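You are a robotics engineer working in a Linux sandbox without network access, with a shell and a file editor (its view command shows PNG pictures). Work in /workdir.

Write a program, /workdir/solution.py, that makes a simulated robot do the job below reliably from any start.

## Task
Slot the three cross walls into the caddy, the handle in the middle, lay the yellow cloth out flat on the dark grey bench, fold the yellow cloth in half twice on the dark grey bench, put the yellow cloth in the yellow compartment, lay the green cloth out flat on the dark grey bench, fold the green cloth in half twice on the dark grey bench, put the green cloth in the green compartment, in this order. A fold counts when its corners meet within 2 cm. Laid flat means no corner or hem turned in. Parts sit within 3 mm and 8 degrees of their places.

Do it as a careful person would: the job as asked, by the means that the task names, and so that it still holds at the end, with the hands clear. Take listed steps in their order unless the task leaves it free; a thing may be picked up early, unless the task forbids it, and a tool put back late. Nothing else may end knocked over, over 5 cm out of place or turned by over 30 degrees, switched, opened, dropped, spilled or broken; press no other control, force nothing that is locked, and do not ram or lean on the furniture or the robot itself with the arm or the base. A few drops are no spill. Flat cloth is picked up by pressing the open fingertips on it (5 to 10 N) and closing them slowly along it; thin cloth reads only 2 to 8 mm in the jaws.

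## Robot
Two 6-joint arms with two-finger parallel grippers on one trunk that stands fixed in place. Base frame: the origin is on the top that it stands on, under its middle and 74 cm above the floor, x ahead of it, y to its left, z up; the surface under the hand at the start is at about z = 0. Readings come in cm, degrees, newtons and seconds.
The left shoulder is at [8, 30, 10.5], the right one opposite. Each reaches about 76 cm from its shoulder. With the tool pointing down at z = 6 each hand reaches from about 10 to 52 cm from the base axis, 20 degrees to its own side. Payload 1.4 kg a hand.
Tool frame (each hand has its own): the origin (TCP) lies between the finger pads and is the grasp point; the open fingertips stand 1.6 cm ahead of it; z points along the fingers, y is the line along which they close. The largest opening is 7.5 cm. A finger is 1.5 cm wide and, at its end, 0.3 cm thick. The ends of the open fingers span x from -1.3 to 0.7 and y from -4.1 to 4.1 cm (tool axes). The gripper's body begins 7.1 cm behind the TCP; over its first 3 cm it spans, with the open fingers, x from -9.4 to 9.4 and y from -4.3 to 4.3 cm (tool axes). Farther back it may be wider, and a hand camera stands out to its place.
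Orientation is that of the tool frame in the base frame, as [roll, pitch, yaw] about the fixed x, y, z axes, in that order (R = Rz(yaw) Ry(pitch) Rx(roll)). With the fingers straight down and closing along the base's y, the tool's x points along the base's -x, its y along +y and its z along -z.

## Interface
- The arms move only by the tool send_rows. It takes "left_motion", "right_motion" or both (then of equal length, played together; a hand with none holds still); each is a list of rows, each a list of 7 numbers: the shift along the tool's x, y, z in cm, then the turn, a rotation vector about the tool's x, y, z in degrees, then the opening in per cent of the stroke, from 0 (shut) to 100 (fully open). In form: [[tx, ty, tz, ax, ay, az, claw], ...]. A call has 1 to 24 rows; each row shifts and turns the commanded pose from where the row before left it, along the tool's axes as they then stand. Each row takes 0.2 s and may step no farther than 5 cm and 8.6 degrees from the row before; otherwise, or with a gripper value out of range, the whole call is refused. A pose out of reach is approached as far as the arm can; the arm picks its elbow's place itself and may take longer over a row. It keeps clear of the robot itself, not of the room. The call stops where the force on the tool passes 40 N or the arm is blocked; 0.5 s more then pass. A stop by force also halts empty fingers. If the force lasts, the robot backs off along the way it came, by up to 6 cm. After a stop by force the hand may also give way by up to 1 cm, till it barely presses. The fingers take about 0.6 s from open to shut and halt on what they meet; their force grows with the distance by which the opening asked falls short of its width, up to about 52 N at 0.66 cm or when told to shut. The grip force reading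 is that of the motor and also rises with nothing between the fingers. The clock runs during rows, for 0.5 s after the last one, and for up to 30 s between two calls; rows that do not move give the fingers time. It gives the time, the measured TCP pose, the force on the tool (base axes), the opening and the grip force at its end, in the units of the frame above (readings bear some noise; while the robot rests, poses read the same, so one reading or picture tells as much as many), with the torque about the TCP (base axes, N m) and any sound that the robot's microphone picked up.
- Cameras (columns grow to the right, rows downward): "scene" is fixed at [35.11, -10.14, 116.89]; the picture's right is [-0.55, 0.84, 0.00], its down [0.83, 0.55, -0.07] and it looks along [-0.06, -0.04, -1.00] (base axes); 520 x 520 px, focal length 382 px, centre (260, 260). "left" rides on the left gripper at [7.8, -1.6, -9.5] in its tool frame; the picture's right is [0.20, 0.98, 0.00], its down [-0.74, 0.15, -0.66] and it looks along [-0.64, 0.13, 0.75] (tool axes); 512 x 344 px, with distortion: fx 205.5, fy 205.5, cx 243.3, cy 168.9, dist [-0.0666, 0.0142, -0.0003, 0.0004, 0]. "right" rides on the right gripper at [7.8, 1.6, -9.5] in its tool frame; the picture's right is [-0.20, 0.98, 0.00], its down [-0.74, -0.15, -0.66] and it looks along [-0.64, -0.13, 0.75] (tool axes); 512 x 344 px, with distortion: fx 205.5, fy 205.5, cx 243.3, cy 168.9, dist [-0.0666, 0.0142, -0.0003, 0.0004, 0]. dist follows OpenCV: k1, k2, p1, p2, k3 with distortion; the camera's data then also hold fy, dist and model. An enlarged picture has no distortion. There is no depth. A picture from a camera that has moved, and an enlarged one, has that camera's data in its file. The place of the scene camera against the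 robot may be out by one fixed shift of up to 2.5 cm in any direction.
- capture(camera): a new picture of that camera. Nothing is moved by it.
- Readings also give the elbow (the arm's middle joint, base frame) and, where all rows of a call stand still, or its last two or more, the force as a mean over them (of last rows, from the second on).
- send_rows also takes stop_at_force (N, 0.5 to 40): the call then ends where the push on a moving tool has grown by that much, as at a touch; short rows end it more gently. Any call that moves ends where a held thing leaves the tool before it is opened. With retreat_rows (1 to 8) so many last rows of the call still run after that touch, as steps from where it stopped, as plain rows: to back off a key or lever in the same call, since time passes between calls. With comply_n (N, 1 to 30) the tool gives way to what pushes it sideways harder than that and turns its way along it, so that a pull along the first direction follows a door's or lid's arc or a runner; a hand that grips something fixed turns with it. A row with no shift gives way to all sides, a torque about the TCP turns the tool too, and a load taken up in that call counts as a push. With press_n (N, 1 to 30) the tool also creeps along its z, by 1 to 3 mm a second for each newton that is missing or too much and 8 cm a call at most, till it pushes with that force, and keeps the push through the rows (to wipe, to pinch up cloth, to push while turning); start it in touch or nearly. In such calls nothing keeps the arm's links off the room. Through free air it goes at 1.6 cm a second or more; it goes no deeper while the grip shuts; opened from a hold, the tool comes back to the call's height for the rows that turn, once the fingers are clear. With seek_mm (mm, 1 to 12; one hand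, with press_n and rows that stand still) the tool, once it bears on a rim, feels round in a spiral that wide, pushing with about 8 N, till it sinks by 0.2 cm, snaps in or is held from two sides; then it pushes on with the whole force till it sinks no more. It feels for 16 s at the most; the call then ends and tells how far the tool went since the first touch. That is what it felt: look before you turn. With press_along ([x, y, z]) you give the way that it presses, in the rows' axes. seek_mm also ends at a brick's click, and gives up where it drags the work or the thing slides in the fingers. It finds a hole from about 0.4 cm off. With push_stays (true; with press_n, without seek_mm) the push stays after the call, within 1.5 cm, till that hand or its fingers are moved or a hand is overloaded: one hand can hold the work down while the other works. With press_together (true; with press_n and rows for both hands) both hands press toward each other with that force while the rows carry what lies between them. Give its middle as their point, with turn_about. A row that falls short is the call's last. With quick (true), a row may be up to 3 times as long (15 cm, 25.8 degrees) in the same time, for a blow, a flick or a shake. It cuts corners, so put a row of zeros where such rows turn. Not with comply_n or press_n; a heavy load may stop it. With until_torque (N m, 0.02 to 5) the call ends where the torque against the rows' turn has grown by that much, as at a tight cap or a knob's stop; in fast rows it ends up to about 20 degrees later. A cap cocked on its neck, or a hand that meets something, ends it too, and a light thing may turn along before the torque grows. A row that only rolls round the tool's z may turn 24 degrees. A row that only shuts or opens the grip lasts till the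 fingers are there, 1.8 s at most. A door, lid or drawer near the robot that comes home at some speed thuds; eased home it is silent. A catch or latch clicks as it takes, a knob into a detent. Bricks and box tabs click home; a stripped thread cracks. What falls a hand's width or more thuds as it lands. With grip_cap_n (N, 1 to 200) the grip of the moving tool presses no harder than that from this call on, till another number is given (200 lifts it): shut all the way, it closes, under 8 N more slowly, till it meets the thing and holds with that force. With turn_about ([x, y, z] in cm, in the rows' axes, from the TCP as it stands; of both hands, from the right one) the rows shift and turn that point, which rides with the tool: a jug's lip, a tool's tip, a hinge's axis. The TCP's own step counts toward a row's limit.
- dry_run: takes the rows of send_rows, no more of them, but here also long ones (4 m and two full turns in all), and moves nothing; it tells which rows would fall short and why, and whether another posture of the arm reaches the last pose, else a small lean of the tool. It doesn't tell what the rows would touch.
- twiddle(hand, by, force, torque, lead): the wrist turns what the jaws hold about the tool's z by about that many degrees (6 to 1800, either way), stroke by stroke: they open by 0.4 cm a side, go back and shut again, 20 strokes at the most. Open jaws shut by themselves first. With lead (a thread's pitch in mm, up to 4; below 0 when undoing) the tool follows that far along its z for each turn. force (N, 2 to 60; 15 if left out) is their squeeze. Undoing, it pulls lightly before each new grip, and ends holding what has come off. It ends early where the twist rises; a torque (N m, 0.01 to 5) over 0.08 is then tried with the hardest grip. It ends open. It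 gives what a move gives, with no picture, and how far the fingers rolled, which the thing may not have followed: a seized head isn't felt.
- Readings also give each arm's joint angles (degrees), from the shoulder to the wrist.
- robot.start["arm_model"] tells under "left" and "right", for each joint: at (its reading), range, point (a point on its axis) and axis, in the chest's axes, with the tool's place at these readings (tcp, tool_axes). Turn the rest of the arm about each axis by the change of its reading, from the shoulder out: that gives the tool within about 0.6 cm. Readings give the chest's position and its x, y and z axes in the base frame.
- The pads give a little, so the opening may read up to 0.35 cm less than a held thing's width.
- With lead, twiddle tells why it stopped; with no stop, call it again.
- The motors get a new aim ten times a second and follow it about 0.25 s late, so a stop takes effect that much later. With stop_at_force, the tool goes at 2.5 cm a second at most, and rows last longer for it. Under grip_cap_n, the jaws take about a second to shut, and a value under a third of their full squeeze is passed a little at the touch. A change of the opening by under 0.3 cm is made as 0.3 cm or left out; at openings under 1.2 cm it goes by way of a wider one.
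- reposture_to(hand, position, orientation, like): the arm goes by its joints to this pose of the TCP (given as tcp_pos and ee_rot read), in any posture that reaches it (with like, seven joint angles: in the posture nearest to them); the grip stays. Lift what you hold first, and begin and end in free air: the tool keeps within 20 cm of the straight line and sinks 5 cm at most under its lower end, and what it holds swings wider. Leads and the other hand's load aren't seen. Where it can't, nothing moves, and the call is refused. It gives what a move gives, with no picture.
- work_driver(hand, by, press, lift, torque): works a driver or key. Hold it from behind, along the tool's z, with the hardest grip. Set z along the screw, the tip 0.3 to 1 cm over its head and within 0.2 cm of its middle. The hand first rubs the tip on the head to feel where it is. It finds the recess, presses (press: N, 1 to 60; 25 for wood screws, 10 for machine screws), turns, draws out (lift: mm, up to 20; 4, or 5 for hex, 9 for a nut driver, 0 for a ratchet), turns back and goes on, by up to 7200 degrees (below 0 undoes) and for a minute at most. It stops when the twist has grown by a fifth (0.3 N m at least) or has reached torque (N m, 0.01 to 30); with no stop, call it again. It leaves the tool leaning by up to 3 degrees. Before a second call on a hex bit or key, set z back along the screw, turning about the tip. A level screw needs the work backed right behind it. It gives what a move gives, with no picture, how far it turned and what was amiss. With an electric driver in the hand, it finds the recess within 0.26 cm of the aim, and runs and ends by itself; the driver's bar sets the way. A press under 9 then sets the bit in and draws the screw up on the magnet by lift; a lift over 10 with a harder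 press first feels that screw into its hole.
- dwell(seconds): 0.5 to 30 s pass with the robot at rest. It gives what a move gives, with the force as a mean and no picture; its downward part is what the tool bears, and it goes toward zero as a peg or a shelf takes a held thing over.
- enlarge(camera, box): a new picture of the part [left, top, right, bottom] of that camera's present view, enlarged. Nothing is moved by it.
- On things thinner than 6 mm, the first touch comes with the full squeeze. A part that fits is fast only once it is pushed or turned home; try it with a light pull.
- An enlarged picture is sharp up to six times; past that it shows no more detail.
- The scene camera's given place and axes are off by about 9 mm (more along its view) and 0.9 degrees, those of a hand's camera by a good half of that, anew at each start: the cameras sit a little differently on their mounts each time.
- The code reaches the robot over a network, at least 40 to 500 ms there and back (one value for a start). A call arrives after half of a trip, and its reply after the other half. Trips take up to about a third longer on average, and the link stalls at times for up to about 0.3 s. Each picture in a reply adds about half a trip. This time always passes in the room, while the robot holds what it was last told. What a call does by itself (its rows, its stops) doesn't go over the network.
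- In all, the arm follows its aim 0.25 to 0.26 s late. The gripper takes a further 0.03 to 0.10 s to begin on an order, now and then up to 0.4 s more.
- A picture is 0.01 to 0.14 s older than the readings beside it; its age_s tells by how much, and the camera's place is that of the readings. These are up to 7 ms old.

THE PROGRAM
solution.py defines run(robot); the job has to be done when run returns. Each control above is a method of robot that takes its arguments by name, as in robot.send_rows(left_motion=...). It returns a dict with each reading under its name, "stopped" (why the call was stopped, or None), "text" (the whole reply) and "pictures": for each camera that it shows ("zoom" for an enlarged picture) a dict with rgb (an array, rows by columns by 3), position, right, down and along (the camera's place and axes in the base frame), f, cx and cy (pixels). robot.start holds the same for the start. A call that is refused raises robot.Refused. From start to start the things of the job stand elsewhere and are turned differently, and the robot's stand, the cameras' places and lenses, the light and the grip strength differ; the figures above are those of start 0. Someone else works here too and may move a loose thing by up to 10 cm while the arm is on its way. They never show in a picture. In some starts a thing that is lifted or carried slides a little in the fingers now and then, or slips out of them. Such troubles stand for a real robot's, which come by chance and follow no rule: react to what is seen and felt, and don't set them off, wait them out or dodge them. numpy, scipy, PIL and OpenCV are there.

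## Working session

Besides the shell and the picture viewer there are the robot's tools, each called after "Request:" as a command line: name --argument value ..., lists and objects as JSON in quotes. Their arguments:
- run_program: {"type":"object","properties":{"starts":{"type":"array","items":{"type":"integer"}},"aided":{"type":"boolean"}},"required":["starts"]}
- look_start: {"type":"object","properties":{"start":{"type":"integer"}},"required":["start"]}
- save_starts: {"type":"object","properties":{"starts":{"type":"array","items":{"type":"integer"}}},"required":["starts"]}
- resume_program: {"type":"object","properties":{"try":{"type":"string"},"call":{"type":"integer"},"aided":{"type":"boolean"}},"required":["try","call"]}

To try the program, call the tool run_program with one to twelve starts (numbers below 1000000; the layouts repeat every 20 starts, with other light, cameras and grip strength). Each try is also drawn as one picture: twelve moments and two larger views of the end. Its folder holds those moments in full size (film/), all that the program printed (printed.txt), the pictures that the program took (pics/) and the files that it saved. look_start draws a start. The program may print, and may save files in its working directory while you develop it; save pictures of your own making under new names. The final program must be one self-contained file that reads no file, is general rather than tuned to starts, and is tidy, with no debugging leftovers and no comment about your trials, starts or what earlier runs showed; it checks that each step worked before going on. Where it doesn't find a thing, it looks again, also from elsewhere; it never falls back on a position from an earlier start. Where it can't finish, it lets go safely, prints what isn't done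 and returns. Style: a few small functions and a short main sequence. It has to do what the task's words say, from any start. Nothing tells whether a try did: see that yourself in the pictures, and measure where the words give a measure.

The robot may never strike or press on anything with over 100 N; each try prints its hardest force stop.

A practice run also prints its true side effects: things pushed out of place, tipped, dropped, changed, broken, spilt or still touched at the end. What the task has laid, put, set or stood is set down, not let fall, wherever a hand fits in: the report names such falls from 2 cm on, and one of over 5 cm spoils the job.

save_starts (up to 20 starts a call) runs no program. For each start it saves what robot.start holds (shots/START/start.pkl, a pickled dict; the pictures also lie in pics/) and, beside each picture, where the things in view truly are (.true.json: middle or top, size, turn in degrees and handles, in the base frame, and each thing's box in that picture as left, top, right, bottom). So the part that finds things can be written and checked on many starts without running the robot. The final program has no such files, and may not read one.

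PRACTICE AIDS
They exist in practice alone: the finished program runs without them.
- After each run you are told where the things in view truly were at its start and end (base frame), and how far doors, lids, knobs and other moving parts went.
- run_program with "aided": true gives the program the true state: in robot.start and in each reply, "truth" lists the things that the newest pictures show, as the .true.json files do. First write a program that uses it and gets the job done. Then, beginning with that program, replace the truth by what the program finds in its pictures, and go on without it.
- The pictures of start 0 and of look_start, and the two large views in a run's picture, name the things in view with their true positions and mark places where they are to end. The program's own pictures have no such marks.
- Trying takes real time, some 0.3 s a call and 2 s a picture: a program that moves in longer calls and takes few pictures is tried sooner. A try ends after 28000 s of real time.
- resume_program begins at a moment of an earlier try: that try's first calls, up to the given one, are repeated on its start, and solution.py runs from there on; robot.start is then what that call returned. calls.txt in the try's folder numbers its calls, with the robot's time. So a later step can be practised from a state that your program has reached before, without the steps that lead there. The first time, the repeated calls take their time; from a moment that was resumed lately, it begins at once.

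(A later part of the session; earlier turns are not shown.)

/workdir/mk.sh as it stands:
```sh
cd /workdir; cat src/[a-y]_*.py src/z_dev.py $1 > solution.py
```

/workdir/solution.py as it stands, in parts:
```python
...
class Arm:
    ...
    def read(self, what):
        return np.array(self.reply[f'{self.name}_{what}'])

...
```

```bash
cd /workdir && cat src/c_view.py src/e_calibrate.py src/f_cell.py
```

```text
# ---------------------------------------------------------------- cameras


class View(Placed):
    """A picture and its camera."""

    def __init__(self, picture):
        self.rgb = np.ascontiguousarray(picture['rgb'], np.uint8)
        self.origin = np.array(picture['position'], float)
        self.axes = Rotation.from_matrix(np.column_stack([picture[k] for k in ('right', 'down', 'along')])).as_matrix()
        self.focal = np.array([picture['f'], picture.get('fy', picture['f'])], float)
        self.centre = np.array([picture['cx'], picture['cy']], float) - .5
        self.lens = np.array(picture.get('dist', np.zeros(5)), float)
        self.size = np.array(self.rgb.shape[1::-1])

    def bend(self, q):
        """Lens distortion of normalised picture points."""
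        k1, k2, p1, p2, k3 = self.lens
        x, y = q[..., 0], q[..., 1]
        r = np.minimum(x * x + y * y, 4)
        return np.stack([x * k + 2 * p1 * x * y + p2 * (r + 2 * x * x), y * k + p1 * (r + 2 * y * y) + 2 * p2 * x * y], -1)

    def pixels(self, points):
        local = (np.asarray(points) - self.origin) @ self.axes
        return self.centre + self.focal * self.bend(local[..., :2] / np.maximum(local[..., 2:], 1e-3))

    def rays(self, pixels):
        goal = q = (np.asarray(pixels) - self.centre) / self.focal
        for _ in range(12):
            q = q + goal - self.bend(q)
        return np.concatenate([q, np.ones_like(q[..., :1])], -1) @ self.axes.T

    def ground(self, pixels, z=0.):
        rays = self.rays(pixels)
        return self.origin + rays * (z - self.origin[2]) / rays[..., 2:]

    def holds(self, pixels, border=1):
        return ((pixels >= border) & (pixels <= self.size - 1 - border)).all(-1)

    def sample(self, points, image=None):
        """The colours (or the values of `image`) seen at a two-dimensional array of points."""
        pixels = np.clip(self.pixels(points), -9, 9999).astype(np.float32)
        return cv2.remap(self.rgb if image is None else image, pixels[..., 0], pixels[..., 1], cv2.INTER_LINEAR)


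def true_eye(arm):
    """The hand's camera as it truly sits on the tool."""
    return arm.eye.carried(ORIGIN, (arm.error[9:12], turn(arm.error[12:])))


def reading_of(arm, view):
    """What the arm read when its camera took this picture."""
    return carried(ORIGIN, arm.eye.pose, view.pose)


def mounted(arm, view):
    """A hand camera's picture, with the camera where it truly was."""
    return view.placed(*true_eye(arm).carried(ORIGIN, arm.true(reading_of(arm, view))).pose)


def capture(robot, camera):
    return View(robot.capture(camera=camera)['pictures'][camera])


def enlarge(robot, camera, view, points):
    """A new picture of the part of `view` that holds the points."""
    pixels = view.pixels(points).reshape(-1, 2)
    half = np.clip((np.ptp(pixels, axis=0) / view.size).max() / 2, 1 / 12, 1 / 2) * view.size
    middle = np.clip((pixels.min(0) + pixels.max(0)) / 2, half, view.size - half)
    box = [int(round(v)) for v in (*(middle - half), *(middle + half))]
    return View(robot.enlarge(camera=camera, box=box)['pictures']['zoom'])


def look(arm, points=None):
    """A new picture from the hand, enlarged round the points."""
    if points is None:
        return mounted(arm, capture(arm.robot, arm.name))
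    eye = true_eye(arm).carried(ORIGIN, arm.pose)
    return enlarge(arm.robot, arm.name, eye, points).carried(arm.eye.carried(ORIGIN, arm.reading).pose, eye.pose)


def viewpoint(arm, points, merit, leans=(10, 25, 40), clear=0.):
    """A pose on the arm's own side from which its camera shows the points, along a line of sight of high `merit`."""
    middle, found = points.mean(0), []
    for radius, angle, height in itertools.product(range(20, 51, 5), range(-110, 111, 10), (11, 18)):
        tip = at(arm.base + radius * heading(angle), height)
        if tip[1] * arm.side < 11 or dist(tip, (0, 0)) < 22 or min(dist(tip, p) for p in points) < clear:
            continue
        for lean, skew in itertools.product(leans, (-50, -25, 0, 25, 50)):
            pose = tip, tool(bearing(middle - tip) + skew, lean)
            view = arm.eye.carried(ORIGIN, pose)
            pixels, way = view.pixels(points), middle - view.origin
            shown = view.holds(pixels, 10) & (pixels[:, 1] < np.clip(abs(pixels[:, 0] - view.centre[0]) + 90, 125, 230))
            if dist(view.origin, arm.base) > 13:
                found.append((shown.mean() + merit(unit(way)) - np.linalg.norm(way) / 100, len(found), pose))
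    return next(pose for _, _, pose in sorted(found, reverse=True) if arm.margin(*pose) > 6)


# ---------------------------------------------------------------- measuring the robot's own errors

FINGER_ENDS = np.array([[.5, -3.95, 0], [.5, 3.95, 0]])
USUAL_ERROR = np.array([.3, .25, .3, 2.2, 2, 2.5, .8, .8, .25, .5, .35, .5, .35, .35, .35])


def finger_apex(image, guess):
    """The pixel of the dark fingertip that stands up near `guess` in a grey picture, or None."""
    scale, reach = 4, 30
    patch = cv2.warpAffine(image, np.c_[scale * np.eye(2), scale * (reach - guess)], (2 * scale * reach,) * 2, flags=cv2.INTER_CUBIC)
    patch = cv2.GaussianBlur(patch, (0, 0), 2)
    dark, light = np.percentile(patch[-60:], 12), np.percentile(patch[:120], 30)
    for _ in range(2):
        labels, count = ndimage.label(patch < (dark + light) / 2)
        rows, columns = np.nonzero(labels == 1 + np.argmax(np.bincount(labels[-1], minlength=count + 2)[1:]))
        if len(rows) < 500 or rows.min() < 20 or light < 1.2 * dark:
            return None
        top, middle = rows.min(), int(columns[rows < rows.min() + 5].mean())
        light = np.median(patch[top - 16:top - 8, max(middle - 10, 0):middle + 10])
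    apex = np.array([columns[rows < top + 5].mean(), top]) / scale + guess - reach
    return apex if dist(apex, guess) < 24 else None


def fingertips(arm, views):
    """The pixels of the open fingertips; blending the pictures evens out what lies behind them."""
    greys = np.float32([view.rgb.max(-1) for view in (arm.eye, *views)])
    found = [[apex for image in (greys.max(0), greys.mean(0), greys[0]) if (apex := finger_apex(image, guess)) is not None]
             for guess in arm.eye.pixels(FINGER_ENDS)]
    if not all(found):
        raise Lost(f'the {arm.name} camera does not show the fingertips')
    return np.array([np.median(apexes, axis=0) for apexes in found])


class Sighting:
    """Where one hand picture shows the caddy."""

    def __init__(self, arm, view, caddy):
        self.arm, self.view, view = arm, view, mounted(arm, view)
        body, self.share = fit(view, caddy, freedoms(view.origin, 1.8 * np.eye(3), 3 * np.eye(3)), [hand_of(arm)])
        self.seen = carried(body.pose, view.pose, ORIGIN)

    def misfit(self, caddy):
        """How far the picture is from what the arm's errors and the caddy's place predict, in usual errors."""
        pose = self.arm.true(reading_of(self.arm, self.view))
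        tip, axes = carried(pose, carried(self.seen, ORIGIN, mounted(self.arm, self.view).pose), caddy.pose)
        return np.r_[(tip - pose[0]) / .15, turn_of(axes @ pose[1].T) / .3] * (self.share > .25)


def solve_errors(arms, sightings, caddy):
    """Set the arms' errors to those that explain the sightings best; gives the caddy and each sighting's misfit."""
    tips = {arm: fingertips(arm, [s.view for s in sightings if s.arm is arm]) for arm in arms}

    def apply(x):
        for arm, error in zip(arms, x[3:].reshape(len(arms), -1)):
            arm.error = error * USUAL_ERROR
        return caddy.placed(caddy.origin + at(x), turn(x[2] * UP) @ caddy.axes)

    def misfits(x):
        body = apply(x)
        off = np.concatenate([s.misfit(body) for s in sightings]
                             + [np.ravel(true_eye(arm).pixels(FINGER_ENDS) - tips[arm]) / .4 for arm in arms])
        return np.r_[off / (1 + (off / 2) ** 2) ** .25, x[:3] / 5, x[3:]]

    caddy = apply(optimize.least_squares(misfits, np.zeros(3 + 15 * len(arms)), ftol=1e-4).x)
    return caddy, [abs(s.misfit(caddy)).max() if s.share > .25 else np.inf for s in sightings]


class Cell:
    """The robot and what it knows of the things on the bench."""

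    def __init__(self, robot):
        self.robot = robot
        self.arms = self.left, self.right = Arm(robot, 'left'), Arm(robot, 'right')
        self.scene = self.given = View(robot.start['pictures']['scene'])
        self.caddy = self.rest = self.watched = None  # watched: the caddy as the left camera sees it
        self.waiting, self.slotted = list(PLACES), []  # the walls in the rest and in the caddy

    def overhead(self, points=None):
        """A new picture from the scene camera, enlarged round the points."""
        view = capture(self.robot, 'scene') if points is None else enlarge(self.robot, 'scene', self.scene, points)
        return view.carried(self.given.pose, self.scene.pose)

    def stand_aside(self, right=-65., left=-5., radius=25.):
        """Draw the hands in toward these bearings from their bases."""
        drive({arm: arm.route(*arm.reaching(at(arm.base + radius * heading(angle), 14), (5, 0, 0)), 13)
               for arm, angle in zip(self.arms, (left, right))})

    def slot(self, index, flip=0):
        """The wall for a slot (-1, 0 or 1) at its place."""
        wall = END_WALL if index else HANDLE_WALL
        return wall.placed(self.caddy.point(index * PITCH, 0, .5), self.caddy.axes @ turn((90 + flip) * UP))

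    def screens(self):
        """What may hide a thing from a camera."""
        return [hand_of(arm) for arm in self.arms] + [self.slot(index) for index in self.slotted]

    def locate(self, view, body, others=(), shift=1., turn_by=2.5):
        """The thing on the bench where this picture shows it."""
        found, share = fit(view, body, on_bench(body, shift, turn_by, .25, .4), [*self.screens(), *others])
        note(f'   locate share {share:.2f} moved {found.origin - body.origin} {turn_of(found.axes @ body.axes.T)}')  # dev
        keep(view, [found], self.screens() + list(others))  # dev
        if share < SEEN:
            raise Lost('a part is not where it was')
        return found

    def search(self, what, spot):
        """What `spot` finds in a scene picture, with the arms out of the way here or there."""
        for right, left in ((-65, -5), (-100, 30), (10, -5)):
            self.stand_aside(right, left)
            found = spot(self.overhead())
            if found is not None:
                return found
        raise Trouble(f'{what} was not found')

    def find_caddy(self):
        rough = self.search('the caddy', spot_caddy)
        self.caddy = upright(self.locate(self.overhead(rough.corners()), rough, turn_by=4))

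    def find_rest(self):
        self.rest = self.search('the wall rest', lambda view: spot_rest(view, self.caddy, self.waiting))

    def persist(self, step, *what):
        """Do a step; if it fails, lift the hands, look anew where things are and try again."""
        for _ in range(2):
            try:
                return step(self, *what)
            except (Trouble, self.robot.Refused) as trouble:
                note('RETRY', step.__name__, repr(trouble))  # dev
                self.lift_hands()
                self.find_caddy()
                self.find_rest()
        return step(self, *what)

    def let_go(self):
        """Set down what the hands still hold, open them and lift them."""
        for arm in self.arms:
            arm.anchor()
            if arm.opening == 0 and arm.width > HELD:
                with contextlib.suppress(Trouble):
                    arm.move((at(arm.aim[0], 1.5),), step=1, stop_at_force=10)
            with contextlib.suppress(Trouble):
                arm.move((None, None, max(arm.opening, 3)), grip=1)
        self.lift_hands()

    def lift_hands(self):
        for arm in self.arms:
            arm.anchor()
            arm.move((at(arm.aim[0], max(arm.aim[0][2], 12)),), step=1.5)


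def survey(cell):
    """Measure, on the caddy, how far the arms and the cameras are off."""
    for attempt in range(3):
        rough = (attempt == 0 and spot_caddy(cell.scene)) or cell.search('the caddy', spot_caddy)
        rough, _ = fit(cell.overhead() if attempt else cell.scene, rough, on_bench(rough, 1.5, 3, 2, .6))
        seen, share = fit(cell.overhead(rough.corners()), rough, on_bench(rough, .4, 1, 1.5, .6))
        sightings = []
        for toward, lean in ((115, 15), (80, 40), (40, 10)):
            drive({arm: arm.route(*viewpoint(arm, seen.edges(6)[0], lambda way: -abs(wrap(bearing(way) + arm.side * toward)) / 60,
                                             [lean]), 13) for arm in cell.arms})
            sightings += [Sighting(arm, capture(cell.robot, arm.name), upright(seen)) for arm in cell.arms]
        cell.caddy, misfits = solve_errors(cell.arms, sightings, upright(seen))
        note(f'survey share {share:.2f} {A(*[s.share for s in sightings])} misfits {A(*misfits)} caddy {cell.caddy.origin} {turn_of(cell.caddy.axes)[2]:.2f}')  # dev
        for arm in cell.arms:
            arm.aim = arm.pose
            note(f'   {arm.name} {arm.error}')  # dev
        if share > SEEN and sorted(misfits)[-2] < 4:
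            cell.scene = cell.scene.carried(seen.pose, cell.caddy.pose)
            return
    raise Trouble('the cameras do not agree on the caddy')
```

```bash
cd /workdir && cat src/g_walls.py; (SP=14 timeout 500 python3 mockc.py 1500 0 | tail -25)
```

```text
# ---------------------------------------------------------------- the walls

HOVER, WALL_OPENING, WALL_WIDTHS = 4.6, 2.6, (.25, .7)
BACK = -15.  # the hand keeps in front of this x, clear of the room's wall


def holds_wall(arm):
    return arm.opening == 0 and WALL_WIDTHS[0] < arm.width < WALL_WIDTHS[1]


def plan_grasp(cell, wall, goal):
    """The cost, the hand's pose on the wall and the turns of wall and goal, for the best grasp that suits both; or None."""
    arm, found = cell.right, []
    spots = [(0, 0, 3.7), (2, 0, 3.7)] if wall.high[:, 2].max() > 4 else [(0, 0, 1.8)]
    for spot, lean, *flips in itertools.product(spots, range(0, 46, 3), (0, 180), (0, 180)):
        grasp = np.array(spot), tool(0, lean)
        ends = [(body.origin, body.axes @ turn(flip * UP)) for body, flip in zip((wall, goal), flips)]
        poses = [carried(grasp, ORIGIN, end) for end in ends]
        margin = min(arm.margin(*raised(pose, height)) for pose in poses for height in (0, HOVER + 1))
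        lenses = [arm.eye.carried(ORIGIN, pose).origin for pose in poses]
        room = min(min(dist(lens, arm.base) - 9.8, cell.caddy.gap(lens) - 3) for lens in lenses)
        if margin > 4 and room > 0:
            found.append((lean + 30 * spot[0] + 10 * max(2 - room, 0) + max(18 - margin, 0), grasp, *flips))
    return min(found, key=lambda plan: plan[0], default=None)


def grip(arm, holder, pose, look_at, opening, widths):
    """Close the fingers at `pose` on a part of `holder`, corrected by what `look_at` makes of the hand's picture."""
    arm.move(*arm.route(*raised(pose, HOVER), 12, opening))
    pose = carried(pose, holder.pose, look_at(look(arm)).pose)
    arm.move(*arm.route(*raised(pose, 2.5), 0)[-2:], step=2)
    arm.move(pose, step=1.3)
    settle(arm, tries=1)
    log(arm, 'before grip')  # dev
    arm.move((None, None, 0), (None, None, 0), grip=1.5)
    log(arm, 'gripped')  # dev
    if not widths[0] < arm.width < widths[1]:
        arm.move((None, None, opening), ())
        raise Lost('the fingers missed')
    return pose


def watch_slot(cell, goal):
    """Bring the left camera to where it sees the slot from the side, and find the caddy in its picture."""
    arm, corners = cell.left, np.r_[goal.corners(), goal.corners() + 7 * UP]
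    arm.move(*arm.route(*viewpoint(arm, corners, lambda way: 2 * min(abs(way @ goal.axes[:, 1]), .7), clear=13), 13, 0))
    cell.watched = cell.caddy
    for points, off in ((None, .6), (np.r_[corners + 5 * X, corners - 5 * X], .15)):
        view = look(arm, points)
        cell.watched, share = fit(view, cell.watched, freedoms(view.origin, off * np.eye(3), 2 * off * np.eye(3)), cell.screens())
        note(f'   watch share {share:.2f} {cell.watched.origin - cell.caddy.origin} {turn_of(cell.watched.axes @ cell.caddy.axes.T)}')  # dev
        keep(view, [cell.watched], cell.screens())  # dev


def sight_wall(cell, wall, caddy, doubt=1.):
    """The wall, which is in or over the caddy, where the left camera shows it along its length and in height."""
    corners = np.r_[wall.corners() + doubt * UP, wall.corners() * [1, 1, 0]]
    view = look(cell.left, np.r_[corners + 4 * X, corners - 4 * X])
    others = [wall.carried(caddy.pose, cell.watched.pose), *cell.screens()]
    fits = [fit(view, cell.watched, on_bench(cell.watched, off, off), others) for off in (.04, .4)]
    cell.watched, caddy_share = fits[fits[1][1] > 1.15 * fits[0][1]]
    keep(view, [cell.watched], others)  # dev
    view = view.carried(cell.watched.pose, caddy.pose)
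    along, across, up = wall.axes.T
    ways = freedoms(cell.right.pose[0], [.6 * doubt * along, .03 * across, .4 * doubt * up], [2.5 * doubt * across, .2 * up])
    found, share, pivot = wall, 0., (cell.right.pose[0], np.eye(3))
    for tilt in (0, -3, 3, -7, 7, -11, 11):
        if abs(tilt) < 4 or share < 1.5 * SEEN:
            tilted = wall.carried(pivot, (pivot[0], turn(tilt * doubt * across)))
            found, share = max((found, share), fit(view, tilted, ways, [caddy, *cell.screens()]), key=lambda each: each[1])
            note(f'    tilt {tilt} share {share:.2f}')  # dev
    note(f'   shares {fits[0][1]:.2f} {fits[1][1]:.2f} {share:.2f} moved {(found.origin - wall.origin) @ wall.axes} {turn_of(wall.axes.T @ found.axes)}')  # dev
    keep(view, [found], [caddy] + cell.screens())  # dev
    if share < SEEN:
        raise Lost('the wall is not to be seen')
    return found


def in_plane(wall, goal):
    """The wall, put in the plane of its slot."""
    tip, axes = carried(wall.pose, goal.pose, ORIGIN)
    return wall.placed(*carried((tip * [1, 0, 1], turn(turn_of(axes) * Y)), ORIGIN, goal.pose))


def offset_of(wall, goal):
    """How far the wall's worse end is from its goal along its length, across it and in height."""
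    return np.abs([(wall.point(end, 0, 0) - goal.point(end, 0, 0)) @ goal.axes for end in (-10, 10)]).max(0)


def level_wall(cell, wall, gripped):
    """Press a wall that has tilted in the fingers on a free part of the bench, till it sits level again."""
    def room(stand):
        return min(body.gap(stand.point(x, 0, 2)) for body in (cell.caddy, cell.rest) for x in range(-18, 13, 3))

    arm, level = cell.right, wall.placed(gripped.axes @ (wall.origin @ wall.axes), gripped.axes)
    stands = [level.placed(at(arm.base + 32 * heading(angle)), turn(angle * UP)) for angle in range(30, -31, -5)]
    pose = carried(ORIGIN, level.pose, max(stands, key=lambda stand: min(room(stand), 6)).pose)
    note('  levelling', pose[0])  # dev
    arm.move(*arm.route(*raised(pose, 7), pose[0][2] + 11), step=2.5, spin=5)
    arm.move(pose, step=.7)
    bear([arm], PRESS)
    log(arm, 'levelled')  # dev
    bear([arm], 0)
    return level


def align_wall(cell, wall, goal):
    """Bring the held wall right over its slot; gives the wall in the hand's axes and the caddy as the hand sees it."""
    arm = cell.right
    for attempt in range(5):
        caddy, pose = cell.locate(look(arm), cell.caddy, [wall.carried(ORIGIN, arm.pose)]), arm.pose
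        if attempt == 1:
            wall = sight_wall(cell, wall.carried(ORIGIN, pose), caddy).carried(pose, ORIGIN)
        held, over = wall.carried(ORIGIN, pose), goal.placed(*raised(goal.carried(cell.caddy.pose, caddy.pose).pose, HOVER))
        note(f'  align off {offset_of(held, over)} true {true_wall(cell, goal)}')  # dev
        if attempt and (offset_of(held, over) < (.25, .2, .6)).all():
            break
        arm.move(carried(pose, held.pose, over.pose), step=1.5, spin=3)
        settle(arm, within=.1, tries=2)
    return wall, caddy


def enter_slot(cell, wall, seat, caddy, drift, twist):
    """Lower the held wall, swaying it across the slot's mouth; tells whether both its ends went in."""
    arm, across = cell.right, seat.axes[:, 1]
    tip, axes = carried(ORIGIN, wall.pose, seat.pose)
    arm.move((tip + 2 * UP - drift * across, axes), step=.5)
    log(arm, 'mouth')  # dev
    sways = (1.9, 1, 1), (1.8, -1, -1), (1.7, 1, -1), (1.6, -1, 1), (1.3, 0, 0), (.9, 0, 0)
    arm.move(*[(tip + height * UP + (.45 * sway - drift) * across, turn(twist * swing * UP) @ axes)
               for height, sway, swing in sways], step=.4)
    log(arm, 'half down')  # dev
    if arm.pose[0][2] > tip[2] + 2.1:
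        return False
    seen = sight_wall(cell, in_plane(wall.carried(ORIGIN, arm.pose), seat), caddy)
    note(f'  half off {offset_of(seen, seat)} {(seen.origin - seat.origin) @ seat.axes} true {true_wall(cell, seat)}')  # dev
    return offset_of(seen, seat)[2] < 2.1


def sink_wall(cell, wall, goal, seat):
    """Let the wall sink in its slots; while one end stays up, shift it toward the other. Tells whether it is home."""
    arm = cell.right
    for _ in range(4):
        arm.move((None, None, WALL_OPENING), (), raised(carried(ORIGIN, wall.pose, seat.pose), .4), grip=1)
        caddy = cell.locate(look(arm), cell.caddy, [seat])
        seat = goal.carried(cell.caddy.pose, caddy.pose)
        seen = sight_wall(cell, seat.placed(*raised(seat.pose, .4)), caddy, 1.2)
        back, front = (seen.point(end, 0, 0)[2] - seat.origin[2] for end in (-9, 9))
        note(f'  sunk {back:.2f} {front:.2f} {(seen.origin - seat.origin) @ seat.axes} true {true_wall(cell, seat)}')  # dev
        if max(back, front) < .5:
            return True
        arm.move(raised(carried(ORIGIN, wall.pose, seat.pose), .4))
        arm.move((None, None, 0), (), grip=1.5)
        arm.move((arm.aim[0] + .8 * np.sign(back - front) * seat.axes[:, 0],), (), step=.2)
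    return False


def seat_wall(cell, gripped, index, flip):
    """Bring a wall (given in the hand's axes, as it was gripped) home in its slot."""
    arm, goal, wall, drift = cell.right, cell.slot(index, flip), gripped, 0.
    watch_slot(cell, goal)
    tip, axes = carried(ORIGIN, wall.pose, goal.pose)
    arm.move(*arm.route(tip + (HOVER + 3) * UP, axes, tip[2] + 10), step=2.5, spin=5)
    if not holds_wall(arm):
        arm.move((tip + HOVER * UP, None, WALL_OPENING))
        if sink_wall(cell, wall, goal, goal.carried(cell.caddy.pose, cell.locate(look(arm), cell.caddy, [goal]).pose)):
            return
        arm.move((tip + (HOVER + 1) * UP,), step=1)
    for attempt in range(9):
        wall = sight_wall(cell, wall.carried(ORIGIN, arm.pose), cell.caddy, 2.5).carried(arm.pose, ORIGIN)
        if np.linalg.norm(turn_of(gripped.axes.T @ wall.axes)) > 6.5:
            wall = level_wall(cell, wall, gripped)
            tip, axes = carried(ORIGIN, wall.pose, goal.pose)
            arm.move(*arm.route(tip + (HOVER + 3) * UP, axes, tip[2] + 10), step=2.5, spin=5)
            continue
        wall, caddy = align_wall(cell, wall, goal)
        seat = goal.carried(cell.caddy.pose, caddy.pose)
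        if enter_slot(cell, wall, seat, caddy, drift, min(2 * attempt, 2.5)) and sink_wall(cell, wall, goal, seat):
            return
        held = wall.carried(ORIGIN, arm.pose)
        seat = goal.carried(cell.caddy.pose, cell.locate(look(arm), cell.caddy, [held]).pose)
        drift = np.clip(drift + .6 * (held.origin - seat.origin) @ seat.axes[:, 1], -.6, .6)
        note(f'  stuck drift {drift:.2f} true {true_wall(cell, goal)}')  # dev
        tip, axes = carried(ORIGIN, wall.pose, seat.pose)
        arm.move((tip + 2 * UP, axes), (tip + (HOVER + 1) * UP,), step=1)
    raise Trouble('a wall does not go down in its slot')


def choose_wall(cell, index):
    """The place in the rest of a wall for this slot, and the plan for it; an awkward rest is set straight first."""
    for attempt in range(2):
        plans = {place: plan for place in cell.waiting if bool(place) == bool(index)
                 if (plan := plan_grasp(cell, PLACES[place].placed(cell.rest.point(0, place, .5), cell.rest.axes), cell.slot(index)))}
        if plans:
            return min(plans.items(), key=lambda item: item[1][0])
        if attempt or not index:
            raise Trouble('no grasp suits both the rest and the slot')
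        place = at([30, cell.caddy.origin[1] - 25])
        move_rest(cell, place, [angle for angle in range(0, 360, 20)
                                if plan_grasp(cell, END_WALL.placed(place + .5 * UP, turn(angle * UP)), cell.slot(index))])


def take_wall(cell, index):
    """Lift a wall for this slot out of the rest; gives it in the hand's axes, and the turn that it is to have in the slot."""
    arm = cell.right
    place, (_, grasp, turned, flip) = choose_wall(cell, index)
    note(f'== slot {index} place {place} grasp {grasp[0]} lean {np.degrees(np.arcsin(grasp[1][0, 2])):.0f}')  # dev
    start = cell.rest.point(0, place, .5), cell.rest.axes @ turn(turned * UP)
    pose = grip(arm, cell.rest, carried(grasp, ORIGIN, start), lambda view: cell.locate(view, cell.rest, [cell.caddy]),
                WALL_OPENING, WALL_WIDTHS)
    arm.move(raised(pose, HOVER), step=1.5)
    cell.waiting.remove(place)
    cell.rest = rest_with(cell.waiting).placed(*cell.rest.pose)
    return PLACES[place].carried(grasp, ORIGIN), flip


def slot_wall(cell, index):
    """Take a wall from the rest and put it in this slot."""
    wall, flip = cell.persist(take_wall, index)
    cell.persist(seat_wall, wall, index, flip)
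    cell.right.move(raised(cell.right.aim, 6), step=2)
    cell.slotted.append(index)
    note(f'  released {true_wall(cell, cell.slot(index))}')  # dev


def move_rest(cell, place, angles=range(0, 360, 15)):
    """Carry the rest, by one of its rails, to this place and one of these angles."""
    arm, rest, found = cell.right, cell.rest, []
    for rail, yaw, lean, goal in itertools.product((-4.8, 4.8), (-90, 90), (0, 10, 20), [turn(a * UP) for a in angles]):
        grasp = np.array([rail, 0, .75]), tool(yaw, lean)
        poses = [carried(grasp, ORIGIN, end) for end in (rest.pose, (place, goal))]
        margin = min(arm.margin(*pose) for pose in poses)
        room = min(min(dist(pose[0], arm.base) - 6, dist(arm.eye.carried(ORIGIN, pose).origin, arm.base)) for pose in poses)
        rolls = [arm.attitude(*pose)[2] for pose in poses]
        back = min(tip[0] - abs(axes[0]) @ [9.4, 4.3, 0] for tip, axes in poses)
        found.append((min(margin, 6) + min(room, 14) + 3 * min(back - BACK, 0) - lean / 10 - np.ptp(rolls) / 90, len(found), *poses))
    _, _, start, end = max(found)
    note(f'== move rest {start[0]} {arm.attitude(*start)} -> {end[0]} {arm.attitude(*end)}')  # dev
    pose = grip(arm, rest, start, lambda view: cell.locate(view, rest, [cell.caddy]), 3.6, (1.2, 2))
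    try:
        arm.move(*arm.route(*raised(end, 1), 2.6), step=2, spin=4)
        arm.move(raised(end, -.1), step=.8)
    finally:
        cell.rest = upright(rest.carried(start, arm.pose))
        arm.move((at(arm.aim[0], end[0][2] - .1),), (None, None, 3.6), (None, None, 3.6), (at(arm.aim[0], 6.7),), step=2, grip=1)
        cell.rest = upright(cell.locate(look(arm), cell.rest, [cell.caddy]))
   span 21.3 taut 21.8 w [0.4, 0.4]
   span 22.8 taut 23.3 w [0.4, 0.4]
   span 24.3 taut 24.8 w [0.4, 0.4]
   span 25.8 taut 26.3 w [0.4, 0.4]
## yellowflat call 80 t=141.0
## yellowonce call 104 t=184.2
## yellowtwice call 156 t=275.4
## yellowin call 204 t=358.6
## green call 204 t=358.6
 spread [ 42.8 -16.7   0. ] [ 42.8 -30.5   0. ] angle 0
   span 13.8 taut 14.3 w [0.4, 0.4]
   span 15.3 taut 16.1 w [0.4, 0.4]
   span 16.8 taut 17.8 w [0.4, 0.4]
   span 18.3 taut 19.0 w [0.4, 0.4]
   span 19.8 taut 20.2 w [0.4, 0.4]
   span 21.3 taut 21.8 w [0.4, 0.4]
   span 22.8 taut 23.3 w [0.4, 0.4]
   span 24.3 taut 24.8 w [0.4, 0.4]
   span 25.8 taut 26.3 w [0.4, 0.4]
## greenflat call 257 t=450.6
## greenonce call 281 t=493.8
## greentwice call 333 t=584.8
## greenin call 381 t=667.8
== move rest [ -6.   -42.67   0.75] [ -0.     0.   -12.33] -> [ 22.3  -14.16   0.75] [ -0.     0.   -30.38]
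```

```bash
cd /workdir && bash mk.sh e31.py && python3 -c "import ast;ast.parse(open('solution.py').read())"
```

```text
(no output)
```

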